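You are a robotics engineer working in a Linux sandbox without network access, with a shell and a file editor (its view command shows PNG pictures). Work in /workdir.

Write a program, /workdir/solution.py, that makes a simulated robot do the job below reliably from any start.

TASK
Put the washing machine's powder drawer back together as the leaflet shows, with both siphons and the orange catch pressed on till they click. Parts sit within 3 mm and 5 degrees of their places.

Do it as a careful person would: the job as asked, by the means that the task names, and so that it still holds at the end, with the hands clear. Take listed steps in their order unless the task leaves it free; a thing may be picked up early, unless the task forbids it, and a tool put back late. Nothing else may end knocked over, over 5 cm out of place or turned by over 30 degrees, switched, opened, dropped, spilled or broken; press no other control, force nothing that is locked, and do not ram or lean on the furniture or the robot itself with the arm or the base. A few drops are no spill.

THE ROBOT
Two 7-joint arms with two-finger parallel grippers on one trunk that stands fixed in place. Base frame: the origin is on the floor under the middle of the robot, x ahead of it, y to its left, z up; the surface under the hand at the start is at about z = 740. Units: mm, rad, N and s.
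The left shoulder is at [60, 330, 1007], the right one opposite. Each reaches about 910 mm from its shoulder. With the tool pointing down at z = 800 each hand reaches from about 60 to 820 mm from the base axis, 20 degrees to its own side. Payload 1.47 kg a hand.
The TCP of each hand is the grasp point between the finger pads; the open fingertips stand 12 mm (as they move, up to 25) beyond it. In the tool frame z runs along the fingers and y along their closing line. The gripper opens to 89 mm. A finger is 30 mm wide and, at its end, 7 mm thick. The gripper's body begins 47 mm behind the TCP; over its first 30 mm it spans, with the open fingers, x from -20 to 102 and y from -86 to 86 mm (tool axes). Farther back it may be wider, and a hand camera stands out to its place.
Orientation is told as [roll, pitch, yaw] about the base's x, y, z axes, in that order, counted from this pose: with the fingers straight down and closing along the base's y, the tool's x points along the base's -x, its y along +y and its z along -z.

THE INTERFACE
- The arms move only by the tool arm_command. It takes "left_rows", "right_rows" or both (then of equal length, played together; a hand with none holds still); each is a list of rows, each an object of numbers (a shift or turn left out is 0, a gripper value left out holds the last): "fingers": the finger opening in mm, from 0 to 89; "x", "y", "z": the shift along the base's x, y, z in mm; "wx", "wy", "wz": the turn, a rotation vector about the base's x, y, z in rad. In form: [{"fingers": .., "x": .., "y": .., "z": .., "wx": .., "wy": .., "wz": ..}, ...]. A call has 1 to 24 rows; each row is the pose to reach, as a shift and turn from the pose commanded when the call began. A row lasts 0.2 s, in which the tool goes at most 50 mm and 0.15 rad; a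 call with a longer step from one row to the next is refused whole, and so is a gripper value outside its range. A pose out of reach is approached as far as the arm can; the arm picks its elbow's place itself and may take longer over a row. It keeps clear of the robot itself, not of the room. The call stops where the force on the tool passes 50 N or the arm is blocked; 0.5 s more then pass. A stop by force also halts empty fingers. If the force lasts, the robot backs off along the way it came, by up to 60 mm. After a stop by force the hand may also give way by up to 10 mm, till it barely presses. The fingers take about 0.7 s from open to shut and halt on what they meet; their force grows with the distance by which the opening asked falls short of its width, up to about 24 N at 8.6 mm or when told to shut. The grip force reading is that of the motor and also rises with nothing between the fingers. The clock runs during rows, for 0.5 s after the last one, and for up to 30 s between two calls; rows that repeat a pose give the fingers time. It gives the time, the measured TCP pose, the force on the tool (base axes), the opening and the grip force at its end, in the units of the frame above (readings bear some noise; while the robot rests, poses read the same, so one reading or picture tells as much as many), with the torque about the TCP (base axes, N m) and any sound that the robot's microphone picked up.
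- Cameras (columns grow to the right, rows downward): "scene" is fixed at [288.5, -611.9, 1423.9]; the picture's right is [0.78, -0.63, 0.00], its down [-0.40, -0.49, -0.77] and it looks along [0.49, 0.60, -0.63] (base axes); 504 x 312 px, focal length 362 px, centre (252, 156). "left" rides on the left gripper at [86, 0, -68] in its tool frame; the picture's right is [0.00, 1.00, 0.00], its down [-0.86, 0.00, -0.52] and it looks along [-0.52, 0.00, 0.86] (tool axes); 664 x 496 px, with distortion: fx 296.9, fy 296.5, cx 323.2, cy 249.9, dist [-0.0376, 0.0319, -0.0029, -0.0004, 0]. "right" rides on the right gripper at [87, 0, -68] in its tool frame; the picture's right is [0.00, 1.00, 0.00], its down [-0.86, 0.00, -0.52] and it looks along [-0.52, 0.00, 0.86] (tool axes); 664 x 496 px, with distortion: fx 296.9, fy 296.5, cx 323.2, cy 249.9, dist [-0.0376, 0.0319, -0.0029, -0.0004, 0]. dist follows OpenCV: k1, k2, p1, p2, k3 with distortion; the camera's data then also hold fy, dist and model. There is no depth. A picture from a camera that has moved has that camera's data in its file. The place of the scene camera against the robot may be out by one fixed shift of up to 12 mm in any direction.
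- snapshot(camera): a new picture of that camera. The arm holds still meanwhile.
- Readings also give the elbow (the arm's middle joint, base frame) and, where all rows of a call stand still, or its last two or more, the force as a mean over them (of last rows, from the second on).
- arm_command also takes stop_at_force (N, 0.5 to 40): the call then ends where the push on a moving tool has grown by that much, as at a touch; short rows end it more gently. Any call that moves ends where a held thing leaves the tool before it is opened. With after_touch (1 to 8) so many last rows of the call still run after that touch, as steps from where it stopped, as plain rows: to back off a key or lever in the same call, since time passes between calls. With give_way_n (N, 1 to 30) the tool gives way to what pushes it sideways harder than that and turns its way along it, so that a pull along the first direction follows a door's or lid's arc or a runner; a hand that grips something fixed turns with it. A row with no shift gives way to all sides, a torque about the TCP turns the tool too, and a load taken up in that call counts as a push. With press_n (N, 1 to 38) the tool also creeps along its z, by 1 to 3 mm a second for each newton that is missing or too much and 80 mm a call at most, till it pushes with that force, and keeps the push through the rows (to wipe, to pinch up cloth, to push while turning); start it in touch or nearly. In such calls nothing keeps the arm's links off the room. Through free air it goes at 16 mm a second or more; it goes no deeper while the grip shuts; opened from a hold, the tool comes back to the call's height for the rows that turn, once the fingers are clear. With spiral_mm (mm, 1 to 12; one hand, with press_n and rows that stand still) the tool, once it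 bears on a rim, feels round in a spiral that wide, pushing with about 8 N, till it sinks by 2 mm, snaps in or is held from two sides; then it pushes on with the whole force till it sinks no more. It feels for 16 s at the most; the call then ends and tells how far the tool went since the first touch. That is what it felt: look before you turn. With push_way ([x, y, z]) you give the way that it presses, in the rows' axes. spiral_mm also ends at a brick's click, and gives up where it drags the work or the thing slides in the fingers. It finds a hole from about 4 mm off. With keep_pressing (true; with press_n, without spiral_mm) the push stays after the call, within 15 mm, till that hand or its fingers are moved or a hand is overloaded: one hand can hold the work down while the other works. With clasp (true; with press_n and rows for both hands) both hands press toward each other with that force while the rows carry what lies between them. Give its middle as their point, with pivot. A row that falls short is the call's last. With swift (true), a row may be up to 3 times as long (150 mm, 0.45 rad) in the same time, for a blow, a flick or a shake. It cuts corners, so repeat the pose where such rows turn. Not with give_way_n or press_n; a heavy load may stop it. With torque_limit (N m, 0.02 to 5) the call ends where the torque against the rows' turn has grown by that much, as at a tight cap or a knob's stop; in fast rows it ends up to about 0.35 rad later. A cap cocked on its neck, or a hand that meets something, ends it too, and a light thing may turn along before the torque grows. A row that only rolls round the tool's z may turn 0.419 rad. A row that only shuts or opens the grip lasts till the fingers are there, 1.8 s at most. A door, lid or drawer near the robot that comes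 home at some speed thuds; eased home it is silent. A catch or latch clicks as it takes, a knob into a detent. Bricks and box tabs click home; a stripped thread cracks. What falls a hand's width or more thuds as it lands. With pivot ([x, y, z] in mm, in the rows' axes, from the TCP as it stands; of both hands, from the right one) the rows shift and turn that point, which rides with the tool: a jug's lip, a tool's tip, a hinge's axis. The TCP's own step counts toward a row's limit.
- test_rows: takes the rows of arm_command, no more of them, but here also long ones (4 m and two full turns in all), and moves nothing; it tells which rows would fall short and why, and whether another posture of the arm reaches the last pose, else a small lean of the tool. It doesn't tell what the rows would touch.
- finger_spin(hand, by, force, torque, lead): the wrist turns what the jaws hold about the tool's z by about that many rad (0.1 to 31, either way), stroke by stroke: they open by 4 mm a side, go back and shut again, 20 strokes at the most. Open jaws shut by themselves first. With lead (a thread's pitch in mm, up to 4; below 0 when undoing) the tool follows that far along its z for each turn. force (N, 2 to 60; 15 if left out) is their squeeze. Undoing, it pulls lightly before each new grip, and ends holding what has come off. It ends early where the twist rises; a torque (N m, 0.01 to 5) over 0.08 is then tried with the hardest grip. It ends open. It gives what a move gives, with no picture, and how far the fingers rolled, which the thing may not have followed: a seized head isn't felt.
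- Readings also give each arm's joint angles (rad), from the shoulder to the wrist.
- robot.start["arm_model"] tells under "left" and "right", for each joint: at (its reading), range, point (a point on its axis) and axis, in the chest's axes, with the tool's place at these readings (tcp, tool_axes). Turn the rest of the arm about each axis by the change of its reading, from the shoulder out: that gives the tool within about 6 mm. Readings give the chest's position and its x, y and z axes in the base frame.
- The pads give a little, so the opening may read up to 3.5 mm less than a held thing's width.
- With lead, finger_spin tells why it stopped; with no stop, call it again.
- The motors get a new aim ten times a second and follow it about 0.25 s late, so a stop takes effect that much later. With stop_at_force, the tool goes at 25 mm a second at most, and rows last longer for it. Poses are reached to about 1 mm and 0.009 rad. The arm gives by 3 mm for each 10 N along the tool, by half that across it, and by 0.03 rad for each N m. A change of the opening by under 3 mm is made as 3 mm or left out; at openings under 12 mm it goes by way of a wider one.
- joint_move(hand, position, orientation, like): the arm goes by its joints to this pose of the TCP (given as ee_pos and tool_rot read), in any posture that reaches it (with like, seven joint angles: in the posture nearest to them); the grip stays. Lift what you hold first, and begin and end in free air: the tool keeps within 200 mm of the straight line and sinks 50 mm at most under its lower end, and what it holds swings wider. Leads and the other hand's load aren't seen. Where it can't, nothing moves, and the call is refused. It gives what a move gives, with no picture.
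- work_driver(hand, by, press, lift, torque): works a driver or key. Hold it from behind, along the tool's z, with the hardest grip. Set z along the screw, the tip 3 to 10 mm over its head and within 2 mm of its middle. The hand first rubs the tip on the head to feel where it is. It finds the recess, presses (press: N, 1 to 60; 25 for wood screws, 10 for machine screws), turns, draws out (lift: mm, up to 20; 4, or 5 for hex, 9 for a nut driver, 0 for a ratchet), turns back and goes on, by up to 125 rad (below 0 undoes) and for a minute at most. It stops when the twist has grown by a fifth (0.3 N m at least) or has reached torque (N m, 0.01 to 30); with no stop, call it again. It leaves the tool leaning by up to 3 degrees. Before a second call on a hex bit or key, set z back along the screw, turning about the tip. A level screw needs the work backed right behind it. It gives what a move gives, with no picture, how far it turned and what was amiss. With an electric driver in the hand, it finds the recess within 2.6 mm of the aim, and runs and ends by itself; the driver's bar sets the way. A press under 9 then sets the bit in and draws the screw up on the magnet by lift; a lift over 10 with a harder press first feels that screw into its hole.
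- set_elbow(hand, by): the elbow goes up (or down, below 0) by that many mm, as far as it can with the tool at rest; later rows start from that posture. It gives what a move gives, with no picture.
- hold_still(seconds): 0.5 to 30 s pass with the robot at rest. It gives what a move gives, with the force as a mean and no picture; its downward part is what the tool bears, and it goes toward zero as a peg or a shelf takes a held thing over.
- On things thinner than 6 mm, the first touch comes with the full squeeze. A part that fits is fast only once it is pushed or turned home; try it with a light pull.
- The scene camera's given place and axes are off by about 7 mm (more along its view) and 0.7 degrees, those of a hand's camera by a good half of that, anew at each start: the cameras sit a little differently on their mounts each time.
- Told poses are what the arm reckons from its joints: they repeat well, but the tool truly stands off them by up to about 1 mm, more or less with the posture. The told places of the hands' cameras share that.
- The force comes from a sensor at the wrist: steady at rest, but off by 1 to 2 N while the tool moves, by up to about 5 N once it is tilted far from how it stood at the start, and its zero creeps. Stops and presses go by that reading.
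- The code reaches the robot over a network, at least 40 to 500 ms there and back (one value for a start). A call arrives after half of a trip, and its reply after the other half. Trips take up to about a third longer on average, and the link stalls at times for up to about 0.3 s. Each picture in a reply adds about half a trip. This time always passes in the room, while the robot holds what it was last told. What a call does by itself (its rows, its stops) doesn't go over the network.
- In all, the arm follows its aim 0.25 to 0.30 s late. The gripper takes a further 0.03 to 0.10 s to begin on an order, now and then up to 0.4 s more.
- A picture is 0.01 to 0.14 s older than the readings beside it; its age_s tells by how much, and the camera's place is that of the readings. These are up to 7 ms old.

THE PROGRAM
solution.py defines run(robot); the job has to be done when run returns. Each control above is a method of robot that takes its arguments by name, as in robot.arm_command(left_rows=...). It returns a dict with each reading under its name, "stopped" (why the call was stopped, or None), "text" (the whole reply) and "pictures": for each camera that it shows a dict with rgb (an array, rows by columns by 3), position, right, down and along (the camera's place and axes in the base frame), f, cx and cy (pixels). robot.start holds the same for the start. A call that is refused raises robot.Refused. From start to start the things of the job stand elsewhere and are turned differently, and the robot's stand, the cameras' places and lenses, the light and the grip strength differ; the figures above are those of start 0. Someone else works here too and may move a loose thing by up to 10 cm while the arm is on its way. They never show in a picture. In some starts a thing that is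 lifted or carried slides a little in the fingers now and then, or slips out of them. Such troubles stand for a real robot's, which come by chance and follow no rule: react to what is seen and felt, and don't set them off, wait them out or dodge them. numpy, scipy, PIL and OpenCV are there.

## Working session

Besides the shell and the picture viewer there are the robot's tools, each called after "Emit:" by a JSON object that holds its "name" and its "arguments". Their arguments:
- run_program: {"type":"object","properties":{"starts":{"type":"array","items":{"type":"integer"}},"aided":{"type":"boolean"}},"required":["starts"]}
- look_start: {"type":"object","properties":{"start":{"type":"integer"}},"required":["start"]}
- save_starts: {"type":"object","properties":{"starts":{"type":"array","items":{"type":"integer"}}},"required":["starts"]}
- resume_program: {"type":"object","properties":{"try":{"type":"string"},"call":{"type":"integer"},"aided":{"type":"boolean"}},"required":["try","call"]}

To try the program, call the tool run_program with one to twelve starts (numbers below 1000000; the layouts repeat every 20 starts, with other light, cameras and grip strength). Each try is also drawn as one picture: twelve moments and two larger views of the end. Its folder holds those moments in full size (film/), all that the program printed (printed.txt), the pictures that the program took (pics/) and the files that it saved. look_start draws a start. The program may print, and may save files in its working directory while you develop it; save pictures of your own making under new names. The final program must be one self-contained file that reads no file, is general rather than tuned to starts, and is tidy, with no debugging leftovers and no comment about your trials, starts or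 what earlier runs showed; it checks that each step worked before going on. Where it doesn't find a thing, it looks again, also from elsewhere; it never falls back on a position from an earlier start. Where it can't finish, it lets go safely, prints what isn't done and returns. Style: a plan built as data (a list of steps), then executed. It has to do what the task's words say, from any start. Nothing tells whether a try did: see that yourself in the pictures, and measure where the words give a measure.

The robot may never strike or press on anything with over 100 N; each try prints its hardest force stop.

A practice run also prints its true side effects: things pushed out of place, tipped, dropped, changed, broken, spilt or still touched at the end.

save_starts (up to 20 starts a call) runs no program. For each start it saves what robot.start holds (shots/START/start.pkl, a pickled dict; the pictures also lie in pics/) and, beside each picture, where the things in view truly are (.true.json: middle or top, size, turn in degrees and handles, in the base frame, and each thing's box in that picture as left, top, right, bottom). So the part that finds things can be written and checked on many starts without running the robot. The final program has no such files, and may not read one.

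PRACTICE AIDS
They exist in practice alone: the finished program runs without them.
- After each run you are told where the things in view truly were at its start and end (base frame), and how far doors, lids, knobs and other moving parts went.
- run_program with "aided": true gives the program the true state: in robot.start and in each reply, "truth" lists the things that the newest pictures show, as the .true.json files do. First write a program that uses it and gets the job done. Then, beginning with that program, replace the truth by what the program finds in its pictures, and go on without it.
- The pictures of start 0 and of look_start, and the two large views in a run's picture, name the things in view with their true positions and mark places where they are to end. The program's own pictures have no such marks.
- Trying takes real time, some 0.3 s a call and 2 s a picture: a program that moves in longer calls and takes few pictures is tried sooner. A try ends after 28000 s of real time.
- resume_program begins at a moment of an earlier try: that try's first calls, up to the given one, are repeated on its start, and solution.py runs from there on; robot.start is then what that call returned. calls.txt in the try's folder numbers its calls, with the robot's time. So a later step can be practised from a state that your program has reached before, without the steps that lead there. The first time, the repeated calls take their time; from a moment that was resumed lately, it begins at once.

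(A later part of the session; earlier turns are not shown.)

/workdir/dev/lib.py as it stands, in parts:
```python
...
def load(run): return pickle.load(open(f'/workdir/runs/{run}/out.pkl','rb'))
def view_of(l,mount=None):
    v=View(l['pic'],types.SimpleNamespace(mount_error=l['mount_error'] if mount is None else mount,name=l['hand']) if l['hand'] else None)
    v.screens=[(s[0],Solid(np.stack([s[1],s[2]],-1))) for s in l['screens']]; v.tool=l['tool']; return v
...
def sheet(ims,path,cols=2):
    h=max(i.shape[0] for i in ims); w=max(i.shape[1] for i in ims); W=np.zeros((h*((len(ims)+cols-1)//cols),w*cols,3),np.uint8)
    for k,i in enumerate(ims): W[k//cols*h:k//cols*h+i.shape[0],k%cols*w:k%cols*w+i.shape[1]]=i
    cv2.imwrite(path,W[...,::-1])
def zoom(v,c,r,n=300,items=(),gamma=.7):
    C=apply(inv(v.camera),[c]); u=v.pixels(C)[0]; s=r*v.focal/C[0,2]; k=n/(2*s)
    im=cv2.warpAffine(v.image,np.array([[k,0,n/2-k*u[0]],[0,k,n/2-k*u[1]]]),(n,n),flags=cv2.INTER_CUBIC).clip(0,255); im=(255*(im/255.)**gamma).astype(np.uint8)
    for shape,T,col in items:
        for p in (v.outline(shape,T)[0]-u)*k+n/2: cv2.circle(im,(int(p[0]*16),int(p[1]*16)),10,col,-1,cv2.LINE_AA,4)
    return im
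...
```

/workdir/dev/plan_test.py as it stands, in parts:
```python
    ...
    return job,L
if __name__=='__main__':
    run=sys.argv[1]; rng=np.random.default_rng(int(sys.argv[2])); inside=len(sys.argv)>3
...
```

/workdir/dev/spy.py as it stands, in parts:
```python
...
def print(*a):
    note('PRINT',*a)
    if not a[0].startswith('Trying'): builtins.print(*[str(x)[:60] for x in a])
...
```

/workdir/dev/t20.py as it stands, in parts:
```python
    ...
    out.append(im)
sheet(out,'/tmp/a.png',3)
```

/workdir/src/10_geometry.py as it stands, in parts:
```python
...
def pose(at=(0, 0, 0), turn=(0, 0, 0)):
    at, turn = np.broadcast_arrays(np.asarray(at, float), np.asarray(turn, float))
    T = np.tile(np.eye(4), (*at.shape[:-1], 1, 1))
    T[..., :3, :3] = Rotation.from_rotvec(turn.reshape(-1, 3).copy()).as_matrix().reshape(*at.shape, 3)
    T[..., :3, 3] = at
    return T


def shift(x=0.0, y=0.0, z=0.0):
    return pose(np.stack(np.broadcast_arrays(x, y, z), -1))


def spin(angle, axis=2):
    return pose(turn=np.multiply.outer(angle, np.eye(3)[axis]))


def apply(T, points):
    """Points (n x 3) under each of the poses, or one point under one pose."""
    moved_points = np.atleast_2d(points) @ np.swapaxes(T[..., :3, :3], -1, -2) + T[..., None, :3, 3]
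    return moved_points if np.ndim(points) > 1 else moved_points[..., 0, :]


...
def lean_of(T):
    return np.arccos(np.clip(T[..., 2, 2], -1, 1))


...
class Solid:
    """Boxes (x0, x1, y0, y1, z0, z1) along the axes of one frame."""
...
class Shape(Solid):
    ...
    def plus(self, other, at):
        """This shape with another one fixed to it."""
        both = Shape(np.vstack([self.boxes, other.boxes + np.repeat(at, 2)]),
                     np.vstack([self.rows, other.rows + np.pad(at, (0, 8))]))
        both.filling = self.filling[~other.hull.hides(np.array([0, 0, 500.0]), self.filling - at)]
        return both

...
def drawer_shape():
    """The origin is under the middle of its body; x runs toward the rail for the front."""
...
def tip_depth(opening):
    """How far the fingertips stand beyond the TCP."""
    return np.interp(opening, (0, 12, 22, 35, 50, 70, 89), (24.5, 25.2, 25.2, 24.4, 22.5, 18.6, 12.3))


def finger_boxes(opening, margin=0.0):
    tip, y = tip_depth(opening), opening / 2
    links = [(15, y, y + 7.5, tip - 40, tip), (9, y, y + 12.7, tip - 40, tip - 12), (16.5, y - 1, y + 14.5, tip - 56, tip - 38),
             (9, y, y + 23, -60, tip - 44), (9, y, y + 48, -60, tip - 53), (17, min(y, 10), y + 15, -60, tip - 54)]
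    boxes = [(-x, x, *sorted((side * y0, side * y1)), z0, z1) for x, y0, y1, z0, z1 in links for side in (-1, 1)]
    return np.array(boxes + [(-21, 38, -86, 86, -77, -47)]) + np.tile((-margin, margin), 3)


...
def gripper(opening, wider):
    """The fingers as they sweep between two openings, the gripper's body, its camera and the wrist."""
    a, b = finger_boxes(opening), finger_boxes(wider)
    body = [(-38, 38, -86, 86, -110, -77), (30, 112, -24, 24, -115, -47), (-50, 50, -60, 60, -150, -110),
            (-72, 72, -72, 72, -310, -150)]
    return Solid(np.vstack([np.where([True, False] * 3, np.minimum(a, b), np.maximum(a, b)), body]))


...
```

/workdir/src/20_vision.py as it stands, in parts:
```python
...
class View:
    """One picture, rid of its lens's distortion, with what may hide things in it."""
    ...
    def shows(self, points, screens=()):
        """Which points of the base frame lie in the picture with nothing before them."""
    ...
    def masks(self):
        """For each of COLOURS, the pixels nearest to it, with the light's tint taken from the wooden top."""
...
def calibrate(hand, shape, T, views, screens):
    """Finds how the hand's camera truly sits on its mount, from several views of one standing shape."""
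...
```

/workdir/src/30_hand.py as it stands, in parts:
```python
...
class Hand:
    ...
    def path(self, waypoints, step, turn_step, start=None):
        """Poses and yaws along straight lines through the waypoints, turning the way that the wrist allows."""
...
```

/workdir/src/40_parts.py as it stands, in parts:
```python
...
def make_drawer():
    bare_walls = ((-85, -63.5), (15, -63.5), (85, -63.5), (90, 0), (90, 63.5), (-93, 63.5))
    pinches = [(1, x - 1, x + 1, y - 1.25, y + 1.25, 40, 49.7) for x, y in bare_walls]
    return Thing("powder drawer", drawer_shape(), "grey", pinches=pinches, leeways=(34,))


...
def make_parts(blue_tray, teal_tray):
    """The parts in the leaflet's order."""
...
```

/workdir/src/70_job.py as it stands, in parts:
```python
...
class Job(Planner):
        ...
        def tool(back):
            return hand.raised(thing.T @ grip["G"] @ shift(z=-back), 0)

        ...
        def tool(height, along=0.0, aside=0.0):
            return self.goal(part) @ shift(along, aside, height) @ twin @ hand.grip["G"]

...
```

```bash
cd /workdir/dev && cat > p112.py <<'E'
from lib import *
from PIL import Image
D='/workdir/runs/021_start112/pics/'
def pic(n):
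    p=json.load(open(D+n+'.json')); p['rgb']=np.array(Image.open(D+n+'.png').convert('RGB')); return p
H={k:types.SimpleNamespace(mount_error=np.eye(4),name=k) for k in('left','right')}
def V(n): return View(pic(n),H[n.split('_')[1]])
mount=np.eye(4); mount[:3,:3]=np.transpose([[0,1,0],[-.857,0,-.515],[-.515,0,.857]]); mount[:3,3]=(86,0,-68)
if __name__=='__main__':
    for n in '222_left 232_left 245_left 249_left 251_left 253_left 263_left 265_left 275_left 277_left 287_left 289_left'.split():
        T=V(n).told@inv(mount); print(n,T[:3,3].round(1),T[:3,2].round(2),T[:3,1].round(2))
    ims=[]
    for n in '245_left 249_left 251_left 253_left 262_right 263_left'.split():
        im=pic(n)['rgb'].copy(); cv2.putText(im,n,(5,20),0,.6,(255,0,0),2); ims.append(im)
    sheet(ims,'/tmp/a.png',3)
E
python p112.py
```

```text
222_left [482.6  50.  833.6] [ 0.74  0.   -0.67] [-0.   -1.   -0.01]
232_left [486.6  49.7 858.9] [-0.5   0.   -0.87] [ 0. -1. -0.]
245_left [359.6 217.  856.6] [-0.   -0.04 -1.  ] [-1. -0.  0.]
249_left [361.5 222.  857.2] [ 0.01  0.03 -1.  ] [ 0.92 -0.38 -0.  ]
251_left [386.1 209.4 852.5] [-0.23  0.09 -0.97] [-0.38 -0.92  0.  ]
253_left [377.7 219.3 832.8] [-0.26  0.   -0.96] [-0. -1. -0.]
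263_left [476.   50.8 856. ] [-0.26 -0.   -0.97] [ 0.01 -1.    0.  ]
265_left [473.1  50.8 845.1] [-0.22 -0.01 -0.98] [ 0.01 -1.    0.  ]
275_left [473.9  51.3 850.2] [-0.22 -0.   -0.97] [ 0.01 -1.   -0.  ]
277_left [470.5  51.7 841.6] [-0.17 -0.01 -0.98] [ 0.01 -1.    0.01]
287_left [470.5  51.3 846.6] [-0.18 -0.01 -0.98] [ 0.03 -1.    0.01]
289_left [466.6  49.9 840.1] [-0.09 -0.01 -1.  ] [ 0.03 -1.    0.01]
```

View /tmp/a.png

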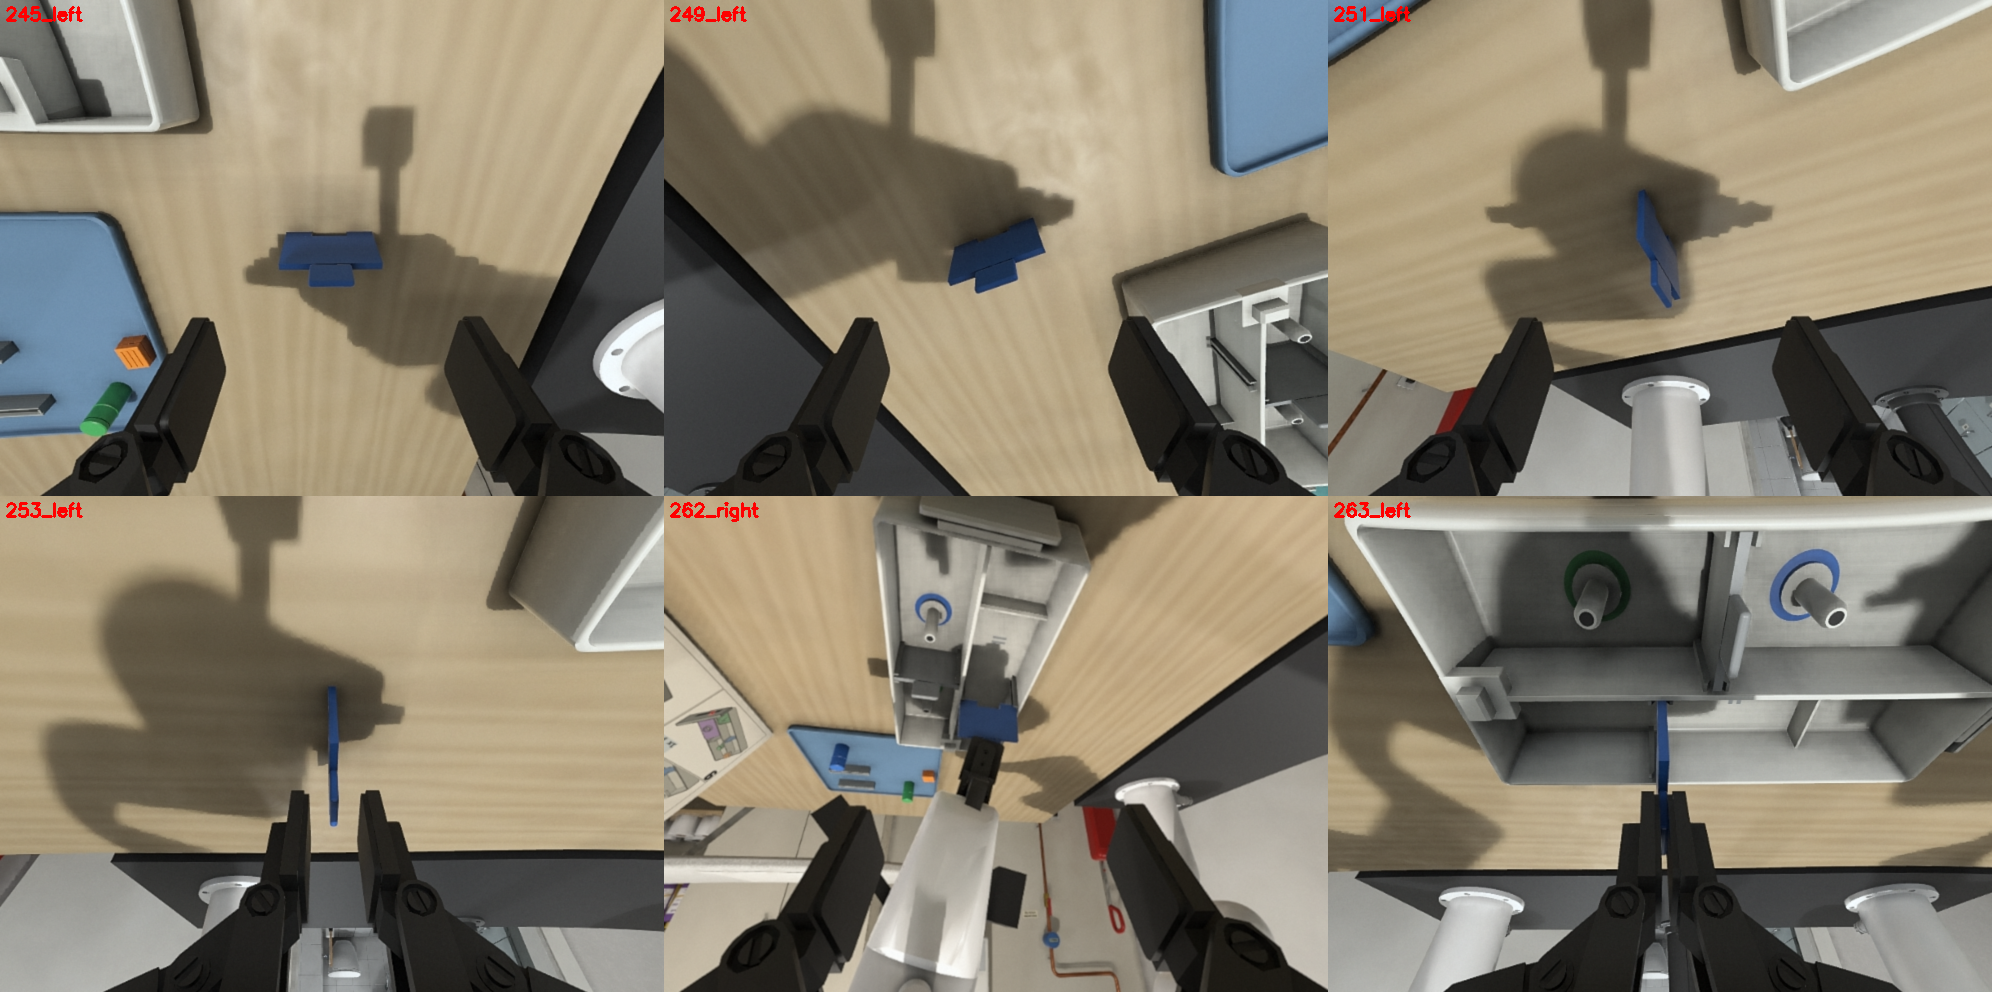

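```bash
cd /workdir/dev && grep -h regauge ../runs/0{12,13,14,15,16,17,18,19,20,22}_*/log.txt | sed 's/^ *//' | python3 -c "
import sys,re,numpy as np
R=[]
for l in sys.stdin:
    sc=[float(x) for x in re.findall(r\"'([0-9.]+)/\",l)]
    v=re.findall(r'\[([^\]]*)\]',l)[-2:]
    a=[np.array(x.split(),float) for x in v]
    R.append((max(sc),np.linalg.norm(a[0]),np.linalg.norm(a[1]),l.strip()))
print(len(R)); s=np.array([r[:3] for r in R]); print(np.percentile(s,[1,5,25,50,75,95,99],axis=0).round(2))
for r in R:
    if r[0]<0.55 or r[1]>3.5 or r[2]>4: print(r[3])
" | head -60
cat > p112b.py <<'E'
from p112 import *
Dr=shift(500,20.15,740)@spin(-np.pi/2); dr=make_drawer(); parts=make_parts(None,None); gate=parts[1]
for k,ns in (('left','039 042 044 048 052'),('right','056 060 063 067 069')):
    s=calibrate(H[k],dr.shape,Dr,[V(n+'_'+k) for n in ns.split()],[]); print(k,s.score,fmt(s.T),fmt(H[k].mount_error))
pickle.dump({k:H[k].mount_error for k in H},open('/tmp/m112.pkl','wb'))
E
python p112b.py
```

```text
144
[[0.47 0.12 0.  ]
 [0.56 0.24 0.  ]
 [0.68 0.55 0.  ]
 [0.76 0.94 0.14]
 [0.82 1.64 1.38]
 [0.9  4.66 3.95]
 [0.94 7.24 7.52]]
regauge True ['0.45/51', '0.61/73'] [ 0.1  1.1 -0.7] [ 1.6  3.5 -1.5]
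regauge True ['0.82/261', '0.83/261'] [-0.1  0.1  5.2] [-0. -0. -0.]
regauge True ['0.75/179', '0.93/179'] [0.1 0.  1.2] [-0.   4.4  0.3]
regauge True ['0.83/244', '0.84/244'] [-0.   0.2  5.4] [0. 0. 0.]
regauge True ['0.34/63', '0.55/98'] [0.1 0.4 5.1] [ 0.6  0.4 -0.8]
regauge True ['0.52/85', '0.57/90'] [ 3.5  0.2 -1. ] [ 0.  -8.5  0. ]
regauge True ['0.50/266', '0.53/266'] [ 0.1 -0.1  1.1] [0.1 0.  0.1]
regauge True ['0.55/269', '0.68/261'] [-0.   0.1 13.2] [ 0.1 -0.3 -0. ]
regauge True ['0.63/122', '0.75/121'] [ 2.4 -0.2 -0.6] [-0.3 -5.9  0.1]
regauge True ['0.75/249', '0.78/271'] [-2.4 -0.4  7.9] [ 0. -0. -0.]
regauge True ['0.47/240', '0.52/285'] [4.3 0.1 2.4] [ 0.  -1.  -0.2]
regauge True ['0.40/303', '0.44/315', '0.44/338'] [ 1.3 -0.2 -0.2] [ 0.1 -6.2 -0.5]
regauge True ['0.55/141', '0.58/115'] [-1.9 -0.1  2.2] [-0.4  4.5 -0. ]
regauge True ['0.54/476', '0.54/474'] [-0.7 -0.3  0.2] [ 0. -0. -0.]
regauge True ['0.29/536', '0.37/545', '0.43/496'] [-5.7  0.6  1.3] [ 0.7 23.4 -0.8]
regauge True ['0.50/506', '0.66/510'] [ 4.4 -0.2 -2. ] [-0.1  2.6  0.2]
regauge True ['0.54/658', '0.54/657'] [ 0.7 -0.9  0. ] [ 0.   0.1 -0. ]
left 0.7025398404481915 [499.13  20.95 740.  ] [  0.    -0.   -89.99] [-4.08 -2.32 -1.66] [ 0.33 -0.16  0.46]
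right 0.6596947064266571 [499.78  20.29 740.  ] [ -0.    -0.   -89.96] [-3.49 -0.4   0.35] [-0.24  0.12  0.23]
```

```bash
cd /workdir/dev && cat > p112c.py <<'E'
from p112 import *
M=pickle.load(open('/tmp/m112.pkl','rb'))
for k in H: H[k].mount_error=M[k]
Dr=shift(499.5,20.5,740)@spin(-np.pi/2); dr=make_drawer(); parts=make_parts(None,None); gate=parts[1]
shape=dr.shape.plus(parts[0].shape,parts[0].place)
side,own=V('262_right'),V('263_left'); tool=own.told@inv(mount); rt=side.told@inv(mount)
own.screens=[(tool,Solid(finger_boxes(4,margin=.7)))]; side.screens=[(rt,Solid(finger_boxes(89,margin=.7))),(tool,Solid(finger_boxes(4,margin=1))),(tool,gripper(4,4))]
T0=Dr@pose(gate.place)@shift(z=58); known=[(Dr,shape)]; pads=tool@shift(z=tip_depth(4)-6)
ims=[]
for slid in (0,7,14,21,28):
  for slack in ((2.5, 0.7, 2.5, 0.003, 0.003, 0.003), (4, 0.7, 4, 0.02, 0.12, 0.02),(8, 1, 8, 0.03, 0.35, 0.03)):
    t=time.time(); s=fit(gate.shape,shift(z=-slid)@T0,[side,own],slack,known,pads); print(slid,slack[0],round(s.score,2),s.count,fmt(inv(T0)@s.T),round(time.time()-t,2))
    if slack[0]==2.5 and slid in(0,21): ims+=[zoom(v,apply(T0,gate.shape.middle),60,400,[(gate.shape,s.T,(255,0,0))]) for v in(side,own)]
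sheet(ims,'/tmp/a.png',4)
E
python p112c.py
```

```text
0 2.5 0.44 296 [-0.43  1.63  2.98] [-0.05  0.07 -0.03] 0.08
0 4 0.5 290 [0.31 1.1  3.38] [-2.09  0.23  1.47] 0.07
0 8 0.62 271 [  0.72   0.47 -18.9 ] [-1.45 -1.94  0.61] 0.07
7 2.5 0.49 315 [-0.38  1.43 -4.17] [-0.03  0.02 -0.02] 0.08
7 4 0.73 303 [ -0.01   0.83 -19.46] [-0.17 -0.15  0.27] 0.08
7 8 0.73 304 [ -0.01   0.85 -19.51] [-0.13 -0.16  0.28] 0.07
14 2.5 0.72 304 [ -0.06   0.83 -19.52] [-0.   -0.1   0.12] 0.07
14 4 0.72 304 [ -0.01   0.83 -19.51] [-0.09 -0.16  0.26] 0.07
14 8 0.73 304 [ -0.01   0.83 -19.54] [-0.11 -0.16  0.27] 0.07
21 2.5 0.71 304 [ -0.06   0.83 -19.58] [-0.   -0.1   0.12] 0.07
21 4 0.73 304 [ -0.01   0.83 -19.53] [-0.11 -0.16  0.27] 0.07
21 8 0.73 304 [ -0.01   0.85 -19.55] [-0.09 -0.17  0.27] 0.07
28 2.5 0.71 305 [ -0.06   0.82 -19.61] [ 0.   -0.1   0.12] 0.07
28 4 0.73 304 [ -0.01   0.83 -19.57] [-0.09 -0.17  0.25] 0.07
28 8 0.73 305 [ -0.01   0.84 -19.53] [-0.02 -0.17  0.23] 0.08
```

View /tmp/a.png

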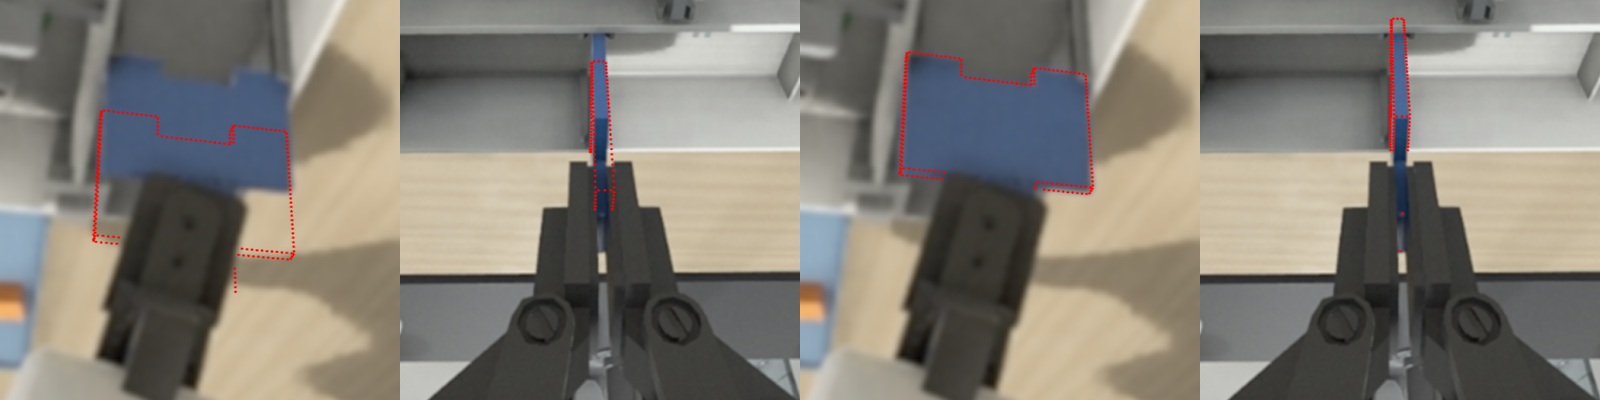

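```bash
cd /workdir/dev && cat > rg_test.py <<'E'
from lib import *
import os
parts={p.name:p for p in make_parts(None,None)}
def cases():
    for run in sorted(os.listdir('/workdir/runs')):
        if not (run[:3] in ('015','016','017','018','019','020','022') and os.path.exists(f'/workdir/runs/{run}/out.pkl')): continue
        L=load(run)
        for a,b in zip(L,L[1:]):
            if 'gauge' in a['tag'] and 'gauge' in b['tag'] and 'regauge' not in a['tag'] and a['hand']!=b['hand'] and b['call']==a['call']+1 and b['truth']:
                cand=[n for n in parts if n not in b['fitted'] and b['things'][n] is not None and norm(apply(b['things'][n],parts[n].shape.middle)-b['tool'][:3,3])<95 and b['things'][n][2,3]>785]
                if len(cand)==1: yield run,a,b,parts[cand[0]]
C=[]
for run,a,b,p in cases():
    side,own=view_of(a),view_of(b); shape=drawer_shape()
    for n in b['fitted']: shape=shape.plus(parts[n].shape,parts[n].place)
    D=a['things']['powder drawer']
    s=fit(shape,D,[side],4*np.array((1,1,.5,.002,.002,.007))); s2=fit(shape,s.T,[own],1.2*np.array((1,1,.5,.002,.002,.007)))
    side.told=s2.T@inv(s.T)@side.told
    tr=next((t for t in b['truth']+a['truth'] if t['name']==p.name),None)
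    if tr is None: continue
    q=next(t for t in b['truth']+a['truth'] if t['name']=='powder drawer')
    for v in (side,own): v.hand=types.SimpleNamespace(mount_error=v.hand.mount_error)
    C.append(dict(run=run,call=b['call'],name=p.name,views=[side,own],known=[(s2.T,shape)],T=b['things'][p.name],tool=b['tool'],truth=np.array(tr['centre']),tilt=tr['tilt']))
print(len(C))
out=[]; rng=np.random.default_rng(0)
SL=[(2.5, 0.7, 2.5, 0.003, 0.003, 0.003), (4, 0.7, 4, 0.02, 0.12, 0.02),(8, 1, 8, 0.03, 0.35, 0.03)]
for c in C:
    p=parts[c['name']]; pads=c['tool']@shift(z=19); sag=pads[:3,:3]@(pads[2,:3]*(-1,0,-1))
    for trial in range(3):
        slid=(0,rng.uniform(4,22 if 'di' in p.name or 'gate' in p.name else 14),rng.uniform(0,10))[trial]; sw=(0,0,rng.uniform(-.35,.35))[trial]
        T=pose(-slid*sag)@pads@spin(sw,1)@inv(pads)@c['T']; R=[]
        for k,slack in enumerate(SL):
            for d in (0,8,16,24):
                s=fit(p.shape,pose(d*sag)@T,c['views'],slack,c['known'],pads)
                fill=apply(s.T,p.shape.filling); hits=[]
                for v in c['views']: hits+=list(v.at(v.masks[p.colour],fill[v.shows(fill,c['known'])]))
                R.append((k,d,s.score,s.count,np.mean(hits) if hits else -1,*(apply(s.T,p.shape.middle)-c['truth']),np.degrees(lean_of(s.T))-c['tilt'],norm(apply(s.T,p.shape.middle)-apply(T,p.shape.middle))))
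        out.append((c['run'],c['call'],p.name,trial,np.array(R)))
    for v in c['views']: vars(v).pop('masks',None)
pickle.dump(out,open('/tmp/rg.pkl','wb'))
E
time python rg_test.py
```

```text
130
real	6m7.228s
user	11m22.508s
sys	0m3.584s
```

```bash
cd /workdir/dev && cat > rg_eval.py <<'E'
import pickle,numpy as np
np.set_printoptions(suppress=True,precision=2,linewidth=160)
O=pickle.load(open('/tmp/rg.pkl','rb'))
def ev(r,col=False): 
    s=r[2]*(min(1,.2+1.2*r[4]) if col and r[4]>=0 else 1); return (s-.24)*(np.sqrt(r[3]) if s>.24 else 1)
def old(R):
    a,b,c=R[0],R[4],R[8]; s=b if b[2]>a[2]+.03 else a
    return max(s,c,key=ev) if s[2]<.45 else s
def seq(R,m,col):
    best=R[0]
    for r in R[1:]:
        if ev(r,col)>ev(best,col)+m*abs(ev(best,col)): best=r
    return best
def pen(R,a,b,col): return max(R,key=lambda r:ev(r,col)*(1-a*r[0]-b*r[9]))
rules={'old':old,'seq.06':lambda R:seq(R,.06,0),'seq.06c':lambda R:seq(R,.06,1),'seq.1c':lambda R:seq(R,.1,1),'pen':lambda R:pen(R,.05,.004,0),'penc':lambda R:pen(R,.05,.004,1),'penc2':lambda R:pen(R,.05,0,1),'oracle':lambda R:min(R,key=lambda r:np.linalg.norm(r[5:8])+.3*abs(r[8]))}
for n,f in rules.items():
    for t in range(3):
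        E=np.array([[np.linalg.norm((r:=f(o[4]))[5:8]),abs(r[8])] for o in O if o[3]==t]); print(n,t,'bad',((E[:,0]>3.5)|(E[:,1]>4)).sum(),np.median(E,0),np.percentile(E,90,axis=0),end=' | ')
    print()
for o in O:
    r=rules['penc'](o[4])
    if np.linalg.norm(r[5:8])>3.5 or abs(r[8])>4: print(o[:4],r,'oracle',rules['oracle'](o[4])[2:9])
E
python rg_eval.py
```

```text
old 0 bad 32 [1.16 0.44] [  2.32 179.58] | old 1 bad 41 [1.27 0.56] [ 15.94 178.94] | old 2 bad 42 [1.49 1.38] [  8.65 169.9 ] | 
seq.06 0 bad 31 [1.21 0.44] [  4.11 178.66] | seq.06 1 bad 30 [1.17 0.46] [  2.41 178.97] | seq.06 2 bad 31 [1.33 0.76] [  3.06 167.07] | 
seq.06c 0 bad 30 [1.16 0.44] [  2.33 179.16] | seq.06c 1 bad 30 [1.15 0.46] [  2.41 178.97] | seq.06c 2 bad 31 [1.33 0.76] [  2.96 168.84] | 
seq.1c 0 bad 30 [1.14 0.39] [  2.32 179.57] | seq.1c 1 bad 30 [1.12 0.37] [  2.41 179.01] | seq.1c 2 bad 31 [1.34 0.9 ] [  3.1  168.84] | 
pen 0 bad 31 [1.19 0.49] [  2.87 179.17] | pen 1 bad 30 [1.19 0.42] [  2.32 179.21] | pen 2 bad 32 [1.34 0.7 ] [  3.06 167.07] | 
penc 0 bad 30 [1.16 0.49] [  2.34 179.24] | penc 1 bad 30 [1.18 0.42] [  2.32 179.21] | penc 2 bad 32 [1.33 0.7 ] [  3.06 168.84] | 
penc2 0 bad 31 [1.16 0.49] [  2.43 179.24] | penc2 1 bad 30 [1.18 0.45] [  2.38 179.21] | penc2 2 bad 33 [1.34 0.74] [  3.41 168.84] | 
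oracle 0 bad 26 [1.05 0.28] [  2.11 178.03] | oracle 1 bad 24 [1.09 0.28] [  2.3  170.24] | oracle 2 bad 30 [1.18 0.83] [  2.44 161.15] | 
('017_start0', 357, 'release catch', 0) [ 1.    8.    0.85 68.    0.46 -2.38  0.82 -4.63 12.54  3.74] oracle [ 0.67 47.    0.46  0.86  0.49 -1.04  0.37]
('017_start0', 357, 'release catch', 1) [ 1.   16.    0.85 68.    0.46 -2.39  0.82 -4.63 12.56 10.26] oracle [ 0.67 47.    0.46  0.8   0.5  -1.09  0.37]
('017_start0', 357, 'release catch', 2) [ 1.    8.    0.84 68.    0.46 -2.26  0.84 -4.52 12.52  8.13] oracle [ 0.88 53.    0.42  1.48  0.53 -0.42  1.83]
('017_start21', 356, 'release catch', 0) [   0.      8.      0.7   106.      1.     -0.84    1.76   -1.05 -179.93    3.54] oracle [   0.7   101.      1.     -0.84   -0.31    1.58 -170.66]
('017_start21', 356, 'release catch', 1) [   0.     16.      0.7   105.      1.     -0.88    1.54   -0.81 -179.93   13.02] oracle [   0.74  103.      1.     -1.09    1.33   -1.68 -164.91]
('017_start21', 356, 'release catch', 2) [   1.      0.      0.73  100.      1.     -0.95   -1.35    2.53 -170.09    2.96] oracle [   0.57  137.      0.98   -1.7    -1.35    0.17 -138.97]
('017_start21', 365, 'release catch', 0) [   0.      0.      0.68  110.      1.     -0.19    1.05   -0.16 -179.69    0.6 ] oracle [   0.69  101.      1.     -0.21   -1.34    2.61 -170.47]
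('017_start21', 365, 'release catch', 1) [   1.     16.      0.7   111.      1.     -0.16    1.09   -0.25 -179.74    8.81] oracle [   0.69  112.      1.     -0.12    0.34    0.45 -179.49]
('017_start21', 365, 'release catch', 2) [   1.      8.      0.69  103.      1.     -0.29   -1.26    2.53 -170.49    5.58] oracle [   0.57  102.      1.     -0.36    0.07    0.56 -168.33]
('017_start21', 374, 'release catch', 0) [   0.      8.      0.69  111.      1.     -0.38    0.9    -0.56 -178.91    1.28] oracle [   0.72  101.      1.     -0.24   -1.39    2.14 -170.38]
('017_start21', 374, 'release catch', 1) [   0.     16.      0.69  111.      1.     -0.37    0.93   -0.59 -178.91    8.65] oracle [   0.72  100.      1.     -0.2    -1.58    2.32 -170.16]
('017_start21', 374, 'release catch', 2) [   1.      0.      0.66  127.      0.98    0.15   -2.57    0.57 -139.99    6.09] oracle [   0.59  120.      1.      0.82   -1.51    0.15 -135.09]
('017_start21', 407, 'release catch', 0) [   0.      0.      0.89   47.      1.     -1.58   -0.18   -0.04 -179.71    1.45] oracle [   0.91   47.      1.     -1.57   -0.18   -0.05 -179.57]
('017_start21', 407, 'release catch', 1) [   0.     16.      0.92   48.      1.     -1.83   -0.18   -0.32 -179.7    12.35] oracle [   0.78   47.      1.     -0.78   -0.19    0.88 -179.72]
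('017_start21', 407, 'release catch', 2) [   2.      0.      0.76   48.      1.     -3.02   -0.11    2.05 -168.73    4.89] oracle [   0.41   64.      1.     -1.4     0.08   -2.99 -160.99]
('017_start21', 416, 'release catch', 0) [   1.      8.      0.76   73.      1.     -2.4    -0.7    -0.58 -179.16    1.84] oracle [   0.69   67.      1.     -1.67   -0.57    0.14 -179.46]
('017_start21', 416, 'release catch', 1) [   1.      8.      0.78   72.      1.     -2.13   -0.8    -0.31 -179.21   14.25] oracle [   0.57   67.      0.96   -0.35   -0.58    3.57 -144.85]
('017_start21', 416, 'release catch', 2) [   1.      0.      0.76   73.      1.     -2.11   -0.93   -0.31 -179.36    4.32] oracle [   0.71   72.      1.     -1.03   -0.7    -0.3  -166.88]
('017_start21', 425, 'release catch', 0) [   0.      0.      0.77   70.      1.     -0.23    0.07    0.43 -179.76    0.66] oracle [   0.77   70.      1.     -0.23    0.07    0.43 -179.76]
('017_start21', 425, 'release catch', 1) [   0.      8.      0.8    68.      1.     -0.13    0.21    0.53 -179.76    4.57] oracle [   0.8    68.      1.     -0.13    0.21    0.53 -179.76]
('017_start21', 425, 'release catch', 2) [   1.      0.      0.76   53.      0.96   -3.04   -0.35    2.47 -163.83    4.29] oracle [   0.68   72.      0.92   -1.31   -0.95   -1.84 -151.46]
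('017_start21', 517, 'release catch', 0) [   0.      0.      0.88   47.      1.     -1.34   -0.25   -0.14 -179.81    0.7 ] oracle [   0.66   51.      1.      0.37   -0.33    1.89 -175.06]
('017_start21', 517, 'release catch', 1) [   0.     16.      0.87   47.      1.     -1.5    -0.24   -0.32 -179.81   13.21] oracle [   0.87   47.      1.     -1.04   -0.27    0.2  -179.8 ]
('017_start21', 517, 'release catch', 2) [   1.      0.      0.89   49.      1.     -1.31   -0.38   -0.06 -179.79    5.91] oracle [   0.63   56.      1.     -0.49   -0.3    -0.27 -166.71]
('017_start21', 526, 'release catch', 0) [   1.      8.      0.91   56.      1.     -0.87   -0.26    0.3  -179.66    0.78] oracle [   0.77   84.      1.     -0.82   -0.05    0.35 -179.64]
('017_start21', 526, 'release catch', 1) [   1.      8.      0.91   55.      1.     -0.77   -0.31    0.41 -179.67    7.96] oracle [   0.77   73.      1.     -0.64    0.1     0.5  -179.87]
('017_start21', 526, 'release catch', 2) [   2.      0.      0.82   85.      1.     -0.78   -0.07    0.4  -179.69    4.89] oracle [   0.62   56.      1.     -0.01   -0.55    1.35 -176.33]
('017_start21', 535, 'release catch', 0) [   2.      8.      0.88   68.      1.     -0.81    0.44    1.16 -179.59    0.98] oracle [   0.83   68.      1.     -0.83    0.11    1.15 -179.63]
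('017_start21', 535, 'release catch', 1) [   2.      8.      0.88   80.      1.     -1.23   -0.1     0.72 -179.27    6.42] oracle [   0.88   80.      1.     -1.23   -0.1     0.72 -179.27]
('017_start21', 535, 'release catch', 2) [   0.      8.      0.88   47.      0.96   -3.12   -0.47    3.85 -163.23    6.74] oracle [   0.72   63.      0.96   -1.47   -0.28   -2.36 -142.37]
('017_start21', 567, 'release catch', 0) [   0.      0.      0.75  104.      1.     -0.01    0.36    0.26 -179.78    0.78] oracle [   0.77  107.      1.     -0.      0.31    0.25 -179.62]
('017_start21', 567, 'release catch', 1) [   0.      8.      0.75  104.      1.     -0.02    0.14    0.5  -179.78   11.29] oracle [   0.77  105.      1.      0.07    0.21    0.35 -179.58]
('017_start21', 567, 'release catch', 2) [   0.      0.      0.76  104.      1.     -0.03   -0.1     0.67 -179.53    2.39] oracle [   0.76  104.      1.      0.01    0.34    0.21 -179.56]
('017_start21', 576, 'release catch', 0) [   0.      0.      0.71  107.      1.     -0.79   -0.2     0.17 -178.5     0.69] oracle [   0.7   109.      1.     -0.84    0.13   -0.12 -178.17]
('017_start21', 576, 'release catch', 1) [   0.     16.      0.7   108.      1.     -0.85    0.04   -0.06 -178.49   12.68] oracle [   0.66  102.      1.     -0.77   -0.15    0.83 -170.98]
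('017_start21', 576, 'release catch', 2) [   1.      8.      0.75  105.      1.     -0.89   -0.91    1.15 -174.04    0.3 ] oracle [   0.66  105.      1.     -0.76    0.93   -0.15 -170.82]
('017_start21', 585, 'release catch', 0) [   0.      0.      0.8   113.      1.     -0.61   -0.06    0.55 -178.39    0.81] oracle [   0.8   112.      1.     -0.52    0.31    0.22 -178.02]
('017_start21', 585, 'release catch', 1) [   0.      8.      0.8   113.      1.     -0.58    0.08    0.41 -178.38    5.54] oracle [   0.8   112.      1.     -0.49    0.24    0.28 -178.03]
('017_start21', 585, 'release catch', 2) [   1.     16.      0.75  110.      1.     -0.34    0.69   -1.2  -165.15   12.73] oracle [   0.55  109.      1.     -0.38    0.4    -1.25 -162.64]
('017_start21', 617, 'release catch', 0) [   1.      8.      0.74  109.      1.      0.07   -0.06   -0.03 -179.24    1.3 ] oracle [   0.74  109.      1.      0.07   -0.06   -0.03 -179.24]
('017_start21', 617, 'release catch', 1) [   1.     16.      0.74  109.      1.      0.05    0.1    -0.19 -179.32    6.57] oracle [   0.58  106.      1.      0.04    1.85   -1.03 -171.76]
('017_start21', 617, 'release catch', 2) [   1.      8.      0.74  108.      1.      0.03   -0.13    0.04 -179.26    4.38] oracle [   0.35   94.      1.      0.3     9.77   -5.71 -126.28]
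('017_start21', 626, 'release catch', 0) [   0.      0.      0.75  137.      1.     -0.41    0.04    0.41 -178.92    0.53] oracle [   0.76  136.      1.     -0.51    0.16    0.3  -178.68]
('017_start21', 626, 'release catch', 1) [   0.      8.      0.75  137.      1.     -0.43    0.09    0.37 -178.92    6.76] oracle [   0.76  137.      1.     -0.5     0.18    0.29 -178.69]
('017_start21', 626, 'release catch', 2) [   1.      8.      0.66  125.      1.     -0.39    1.44   -1.95 -165.1     5.17] oracle [   0.4   129.      1.     -0.04   -2.35    2.07 -160.02]
('017_start21', 635, 'release catch', 0) [   0.      0.      0.74  116.      1.     -0.73    0.57    0.09 -178.63    0.73] oracle [   0.74  116.      1.     -0.73    0.57    0.09 -178.63]
('017_start21', 635, 'release catch', 1) [   0.      8.      0.74  116.      1.     -0.74    0.66    0.01 -178.63    7.  ] oracle [   0.74  116.      1.     -0.7     0.22    0.42 -178.65]
('017_start21', 635, 'release catch', 2) [   1.      8.      0.74  116.      1.     -0.77    0.94   -0.24 -178.41    1.88] oracle [   0.51  121.      1.     -0.73    1.64   -1.11 -172.76]
('017_start21', 666, 'release catch', 0) [   1.      0.      0.87   54.      1.     -1.99   -0.55   -0.   -179.57    3.19] oracle [   0.8    56.      1.     -1.61   -0.62    0.37 -179.72]
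('017_start21', 666, 'release catch', 1) [   1.      8.      0.85   56.      1.     -2.04   -0.63   -0.03 -179.55    8.63] oracle [   0.8    48.      0.92   -3.35   -0.33    3.53 -163.97]
('017_start21', 666, 'release catch', 2) [   1.      8.      0.87   54.      1.     -1.97   -0.57    0.03 -179.56   10.73] oracle [   0.87   54.      1.     -1.97   -0.57    0.03 -179.56]
('017_start21', 675, 'release catch', 0) [   1.      0.      0.75   82.      1.     -1.02   -0.41   -0.06 -179.24    0.85] oracle [   0.76   81.      1.     -0.98   -0.45   -0.01 -179.23]
('017_start21', 675, 'release catch', 1) [   1.      8.      0.76   81.      1.     -0.95   -0.45    0.02 -179.27   12.88] oracle [   0.76   81.      1.     -0.85   -0.36    0.11 -179.28]
('017_start21', 675, 'release catch', 2) [   2.      0.      0.79   81.      1.     -1.06    0.01   -0.16 -179.2     9.36] oracle [   0.76   78.      0.88   -2.22   -0.94   -2.19 -155.07]
('017_start21', 684, 'release catch', 0) [   0.      8.      0.77   76.      1.     -0.18   -0.16    0.68 -179.8     0.74] oracle [   0.77   76.      1.     -0.18   -0.16    0.68 -179.8 ]
('017_start21', 684, 'release catch', 1) [   0.     16.      0.81   75.      1.     -0.04   -0.43    0.86 -179.8     7.53] oracle [   0.49   63.      1.     -0.19   -0.46    2.52 -145.13]
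('017_start21', 684, 'release catch', 2) [   1.      0.      0.77   77.      1.     -0.07   -0.3     0.88 -179.39    1.19] oracle [   0.59   82.      0.96   -2.12   -0.57   -1.48 -172.73]
('017_start21', 717, 'release catch', 0) [   0.      0.      0.67   99.      1.     -0.58    0.85   -0.14 -179.7     2.21] oracle [   0.67   98.      1.     -0.67    0.24    1.04 -172.05]
('017_start21', 717, 'release catch', 1) [   1.      0.      0.74   94.      1.     -1.13   -3.62    3.66 -177.54    4.8 ] oracle [   0.58   99.      1.      0.07    3.45   -4.82 -144.4 ]
('017_start21', 717, 'release catch', 2) [   1.      0.      0.79   95.      1.     -1.71   -7.01    4.74 -169.89    8.78] oracle [   0.78  107.      1.     -1.38    0.47   -0.8  -164.88]
('017_start21', 726, 'release catch', 0) [   0.      0.      0.74  103.      1.     -0.04    1.13   -0.21 -179.69    1.01] oracle [   0.58  101.      1.     -0.15    1.34   -1.94 -135.83]
('017_start21', 726, 'release catch', 1) [   0.      8.      0.73  103.      1.     -0.14    0.79    0.12 -179.7    13.16] oracle [   0.67   98.      1.     -0.98   -1.29   -0.02 -138.25]
('017_start21', 726, 'release catch', 2) [   1.      0.      0.79  105.      1.     -0.11    1.36   -1.52 -165.58    3.46] oracle [   0.58  101.      1.     -0.17    0.74   -0.25 -169.14]
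('017_start21', 735, 'release catch', 0) [   0.      0.      0.7   104.      0.98   -0.3     0.75   -0.16 -178.44    0.35] oracle [   0.71   99.      0.93   -0.07    1.3     0.04 -171.96]
('017_start21', 735, 'release catch', 1) [   0.     16.      0.7   102.      0.98   -0.2     1.11   -0.51 -178.43   11.18] oracle [   0.52  123.      0.98   -0.01    6.68   -6.99 -138.41]
('017_start21', 735, 'release catch', 2) [   1.      0.      0.81  103.      0.93   -0.32    0.88   -1.38 -164.74    4.74] oracle [   0.81  103.      0.93   -0.32    0.88   -1.38 -164.74]
('017_start28', 284, 'release catch', 0) [  1.     0.     0.94 182.     1.     1.     0.16  -1.62   4.04   0.91] oracle [  0.73 183.     1.     1.05   0.35  -1.37   0.14]
('017_start28', 284, 'release catch', 1) [  1.    16.     0.94 182.     1.     1.     0.14  -1.65   4.06  10.84] oracle [  0.73 183.     1.     1.05   0.37  -1.33   0.14]
('017_start28', 284, 'release catch', 2) [  0.     8.     0.93 183.     1.     1.04   0.17  -1.64   4.26   7.74] oracle [  0.94 182.     1.     1.01   0.18  -1.6    4.05]
('017_start4', 470, 'release catch', 2) [ 1.    0.    0.81 67.    0.62 -1.49  0.41 -3.8  11.62  5.27] oracle [ 0.71 59.    0.71  1.69 -0.09 -1.05  8.34]
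('017_start4', 555, 'release catch', 0) [  2.     8.     0.59 102.     1.    -0.6   -0.69  -1.98 -14.64   5.  ] oracle [  0.34 105.     1.     0.47  -1.19  -0.03 -14.1 ]
('017_start4', 555, 'release catch', 1) [  2.    24.     0.6  113.     1.     0.03  -2.21  -1.15 -15.35  14.42] oracle [  0.59 101.     1.    -0.6   -0.68  -1.99 -14.63]
('017_start4', 555, 'release catch', 2) [  2.    16.     0.58 101.     1.    -0.57  -0.71  -1.95 -14.63  10.84] oracle [ 0.29 82.    1.    0.65 -0.45 -0.83 -6.5 ]
('018_start41', 1027, 'release catch', 0) [ 1.    0.    0.92 47.    1.   -2.47  1.29  4.01  3.5   4.22] oracle [ 0.84 49.    1.    1.46  1.36 -0.71  0.37]
('018_start41', 1027, 'release catch', 1) [ 1.    0.    0.92 47.    1.   -2.72  1.29  4.22  3.38  5.3 ] oracle [ 0.73 49.    1.    0.07  1.36  0.61  0.36]
('018_start41', 1027, 'release catch', 2) [ 1.    0.    0.93 45.    1.   -5.18  1.28  7.05  4.91  5.02] oracle [ 0.89 49.    1.    1.76  1.4  -0.93  0.87]
('018_start42', 442, 'release catch', 0) [  1.     0.     0.71 120.     1.     1.57  -1.51  -0.44   6.18   1.62] oracle [  0.59 122.     1.     1.48  -1.48  -0.23   0.26]
('018_start42', 442, 'release catch', 1) [  1.     8.     0.71 122.     1.     1.58  -1.5   -0.4    6.22  12.72] oracle [  0.58 122.     1.     1.59  -1.49   0.06   0.27]
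('018_start42', 442, 'release catch', 2) [  1.     0.     0.71 120.     1.     1.57  -1.51  -0.42   6.26   2.07] oracle [  0.67 122.     1.     1.66  -1.55  -0.36   5.59]
('019_start45', 368, 'release catch', 0) [ 1.    0.    0.81 58.    0.88  2.9  -0.37  2.83  4.5   3.9 ] oracle [ 0.62 75.    0.96 -0.02 -0.38 -0.07  0.27]
('019_start45', 368, 'release catch', 1) [ 1.    0.    0.82 59.    0.88  2.97 -0.25  2.93  4.69 11.  ] oracle [ 0.63 75.    0.96 -0.08 -0.35 -0.13  0.28]
('019_start45', 368, 'release catch', 2) [  1.    16.     0.64 108.     0.96  -3.07  -0.25  -3.47  11.6   14.53] oracle [ 0.49 72.    0.92  0.1  -0.44 -0.49  5.65]
('019_start46', 340, 'lane divider', 0) [  1.     0.     0.78 272.     0.97  -1.57  -0.45  -4.12   0.27   8.19] oracle [  0.74 249.     1.    -1.56  -0.24  -3.91   0.08]
('019_start46', 340, 'lane divider', 1) [  1.    16.     0.78 272.     0.97  -1.56  -0.46  -4.12   0.27  25.6 ] oracle [  0.74 249.     1.    -1.56  -0.23  -3.89   0.08]
('019_start46', 340, 'lane divider', 2) [  1.    16.     0.78 272.     0.97  -1.59  -0.48  -4.16   0.22  13.82] oracle [  0.51 245.     0.97  -0.72  -0.2   -1.85   6.13]
('019_start46', 389, 'lane divider', 0) [  1.     8.     0.48 334.     0.97  14.4   -0.06  -1.51 -30.88  11.51] oracle [  0.48 334.     0.97  14.4   -0.06  -1.51 -30.88]
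('019_start46', 389, 'lane divider', 1) [  1.    16.     0.48 316.     0.97  14.48  -0.12  -0.05 -31.2   18.58] oracle [  0.48 316.     0.97  14.48  -0.12  -0.05 -31.2 ]
('019_start46', 389, 'lane divider', 2) [  1.    24.     0.52 321.     0.96  18.88   0.23 -11.96 -32.02  22.91] oracle [  0.47 208.     0.97  10.1   -0.08  -2.97 -22.48]
('019_start46', 801, 'bleach siphon', 0) [  0.     0.     0.63 141.     1.     1.36  -0.71  -5.75   0.29   2.85] oracle [  0.62 145.     1.     1.69  -0.68  -5.07   0.24]
('019_start46', 801, 'bleach siphon', 1) [  0.     8.     0.63 143.     1.     1.49  -0.7   -5.52   0.28  11.22] oracle [  0.57 142.     0.93   3.11  -0.61  -0.48   0.34]
('019_start46', 801, 'bleach siphon', 2) [  2.    16.     0.52 120.     0.89  -7.04  -0.44 -10.45  16.8   11.07] oracle [  0.48 125.     0.96  -0.8   -0.93   2.35  16.31]
('020_start46', 473, 'dosing insert', 2) [  2.     8.     0.37 545.     1.     3.26   1.03  -4.87 -17.16  13.4 ] oracle [  0.28 483.     1.    -7.83   0.72   0.5    5.66]
```

```bash
cd /workdir/dev && cat > rg_eval.py <<'E'
import pickle,numpy as np,itertools
np.set_printoptions(suppress=True,precision=2,linewidth=160)
O=[o for o in pickle.load(open('/tmp/rg.pkl','rb')) if abs(o[4][0][8])<90]
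def sc(r,col): return r[2]*(min(1,.2+1.2*r[4]) if col and r[4]>=0 else 1)
def ev(r,col=False): s=sc(r,col); return (s-.24)*(np.sqrt(r[3]) if s>.24 else 1)
def old(R):
    a,b,c=R[0],R[4],R[8]; s=b if b[2]>a[2]+.03 else a
    return max(s,c,key=ev) if s[2]<.45 else s
rules={'old':old,'oracle':lambda R:min(R,key=lambda r:np.linalg.norm(r[5:8])+.3*abs(r[8]))}
for a,b,c in itertools.product((.3,.6,1,1.5),(0,.04,.1),(0,.03,.06)): rules[f'ev {a} {b} {c}']=lambda R,a=a,b=b,c=c:max(R,key=lambda r:ev(r,1)-a*r[0]-b*r[9]-c*r[1])
def bad(r): return np.linalg.norm(r[5:8])>3.2 or abs(r[8])>3
print(len(O)//3, sum(o[2]=='release catch' for o in O)//3)
for n,f in rules.items():
    print(n,[[sum(bad(f(o[4])) for o in O if o[3]==t and (o[2]=='release catch')==k) for t in range(3)] for k in (0,1)],sep='\t')
E
python rg_eval.py | sed 's/np.int64//g'
```

```text
109 17
old	[[(7), (18), (20)], [(9), (8), (10)]]
oracle	[[(3), (3), (10)], [(3), (2), (6)]]
ev 0.3 0 0	[[(4), (4), (13)], [(12), (10), (10)]]
ev 0.3 0 0.03	[[(4), (3), (10)], [(11), (10), (10)]]
ev 0.3 0 0.06	[[(4), (3), (10)], [(10), (9), (10)]]
ev 0.3 0.04 0	[[(4), (4), (11)], [(11), (10), (10)]]
ev 0.3 0.04 0.03	[[(4), (3), (10)], [(10), (9), (10)]]
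ev 0.3 0.04 0.06	[[(4), (3), (10)], [(10), (9), (10)]]
ev 0.3 0.1 0	[[(4), (4), (11)], [(10), (10), (10)]]
ev 0.3 0.1 0.03	[[(4), (4), (10)], [(10), (9), (9)]]
ev 0.3 0.1 0.06	[[(4), (4), (10)], [(9), (9), (9)]]
ev 0.6 0 0	[[(3), (3), (14)], [(10), (9), (10)]]
ev 0.6 0 0.03	[[(3), (3), (10)], [(9), (10), (10)]]
ev 0.6 0 0.06	[[(3), (3), (10)], [(9), (9), (9)]]
ev 0.6 0.04 0	[[(3), (3), (12)], [(9), (10), (10)]]
ev 0.6 0.04 0.03	[[(3), (3), (10)], [(9), (9), (10)]]
ev 0.6 0.04 0.06	[[(3), (3), (10)], [(9), (9), (9)]]
ev 0.6 0.1 0	[[(3), (3), (12)], [(9), (10), (10)]]
ev 0.6 0.1 0.03	[[(3), (4), (10)], [(9), (9), (9)]]
ev 0.6 0.1 0.06	[[(3), (4), (10)], [(8), (9), (9)]]
ev 1 0 0	[[(3), (3), (16)], [(9), (9), (10)]]
ev 1 0 0.03	[[(3), (3), (12)], [(8), (8), (11)]]
ev 1 0 0.06	[[(3), (3), (12)], [(7), (7), (11)]]
ev 1 0.04 0	[[(3), (3), (12)], [(7), (9), (10)]]
ev 1 0.04 0.03	[[(3), (3), (11)], [(7), (8), (11)]]
ev 1 0.04 0.06	[[(3), (3), (12)], [(6), (8), (10)]]
ev 1 0.1 0	[[(3), (3), (12)], [(7), (9), (11)]]
ev 1 0.1 0.03	[[(3), (4), (11)], [(6), (9), (10)]]
ev 1 0.1 0.06	[[(3), (4), (12)], [(6), (8), (10)]]
ev 1.5 0 0	[[(3), (3), (18)], [(7), (8), (12)]]
ev 1.5 0 0.03	[[(3), (3), (14)], [(7), (9), (11)]]
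ev 1.5 0 0.06	[[(3), (3), (15)], [(6), (7), (11)]]
ev 1.5 0.04 0	[[(3), (3), (16)], [(7), (9), (12)]]
ev 1.5 0.04 0.03	[[(3), (3), (14)], [(6), (9), (11)]]
ev 1.5 0.04 0.06	[[(3), (3), (14)], [(6), (7), (11)]]
ev 1.5 0.1 0	[[(3), (3), (15)], [(7), (9), (11)]]
ev 1.5 0.1 0.03	[[(3), (4), (14)], [(5), (8), (11)]]
ev 1.5 0.1 0.06	[[(3), (4), (14)], [(4), (7), (11)]]
```

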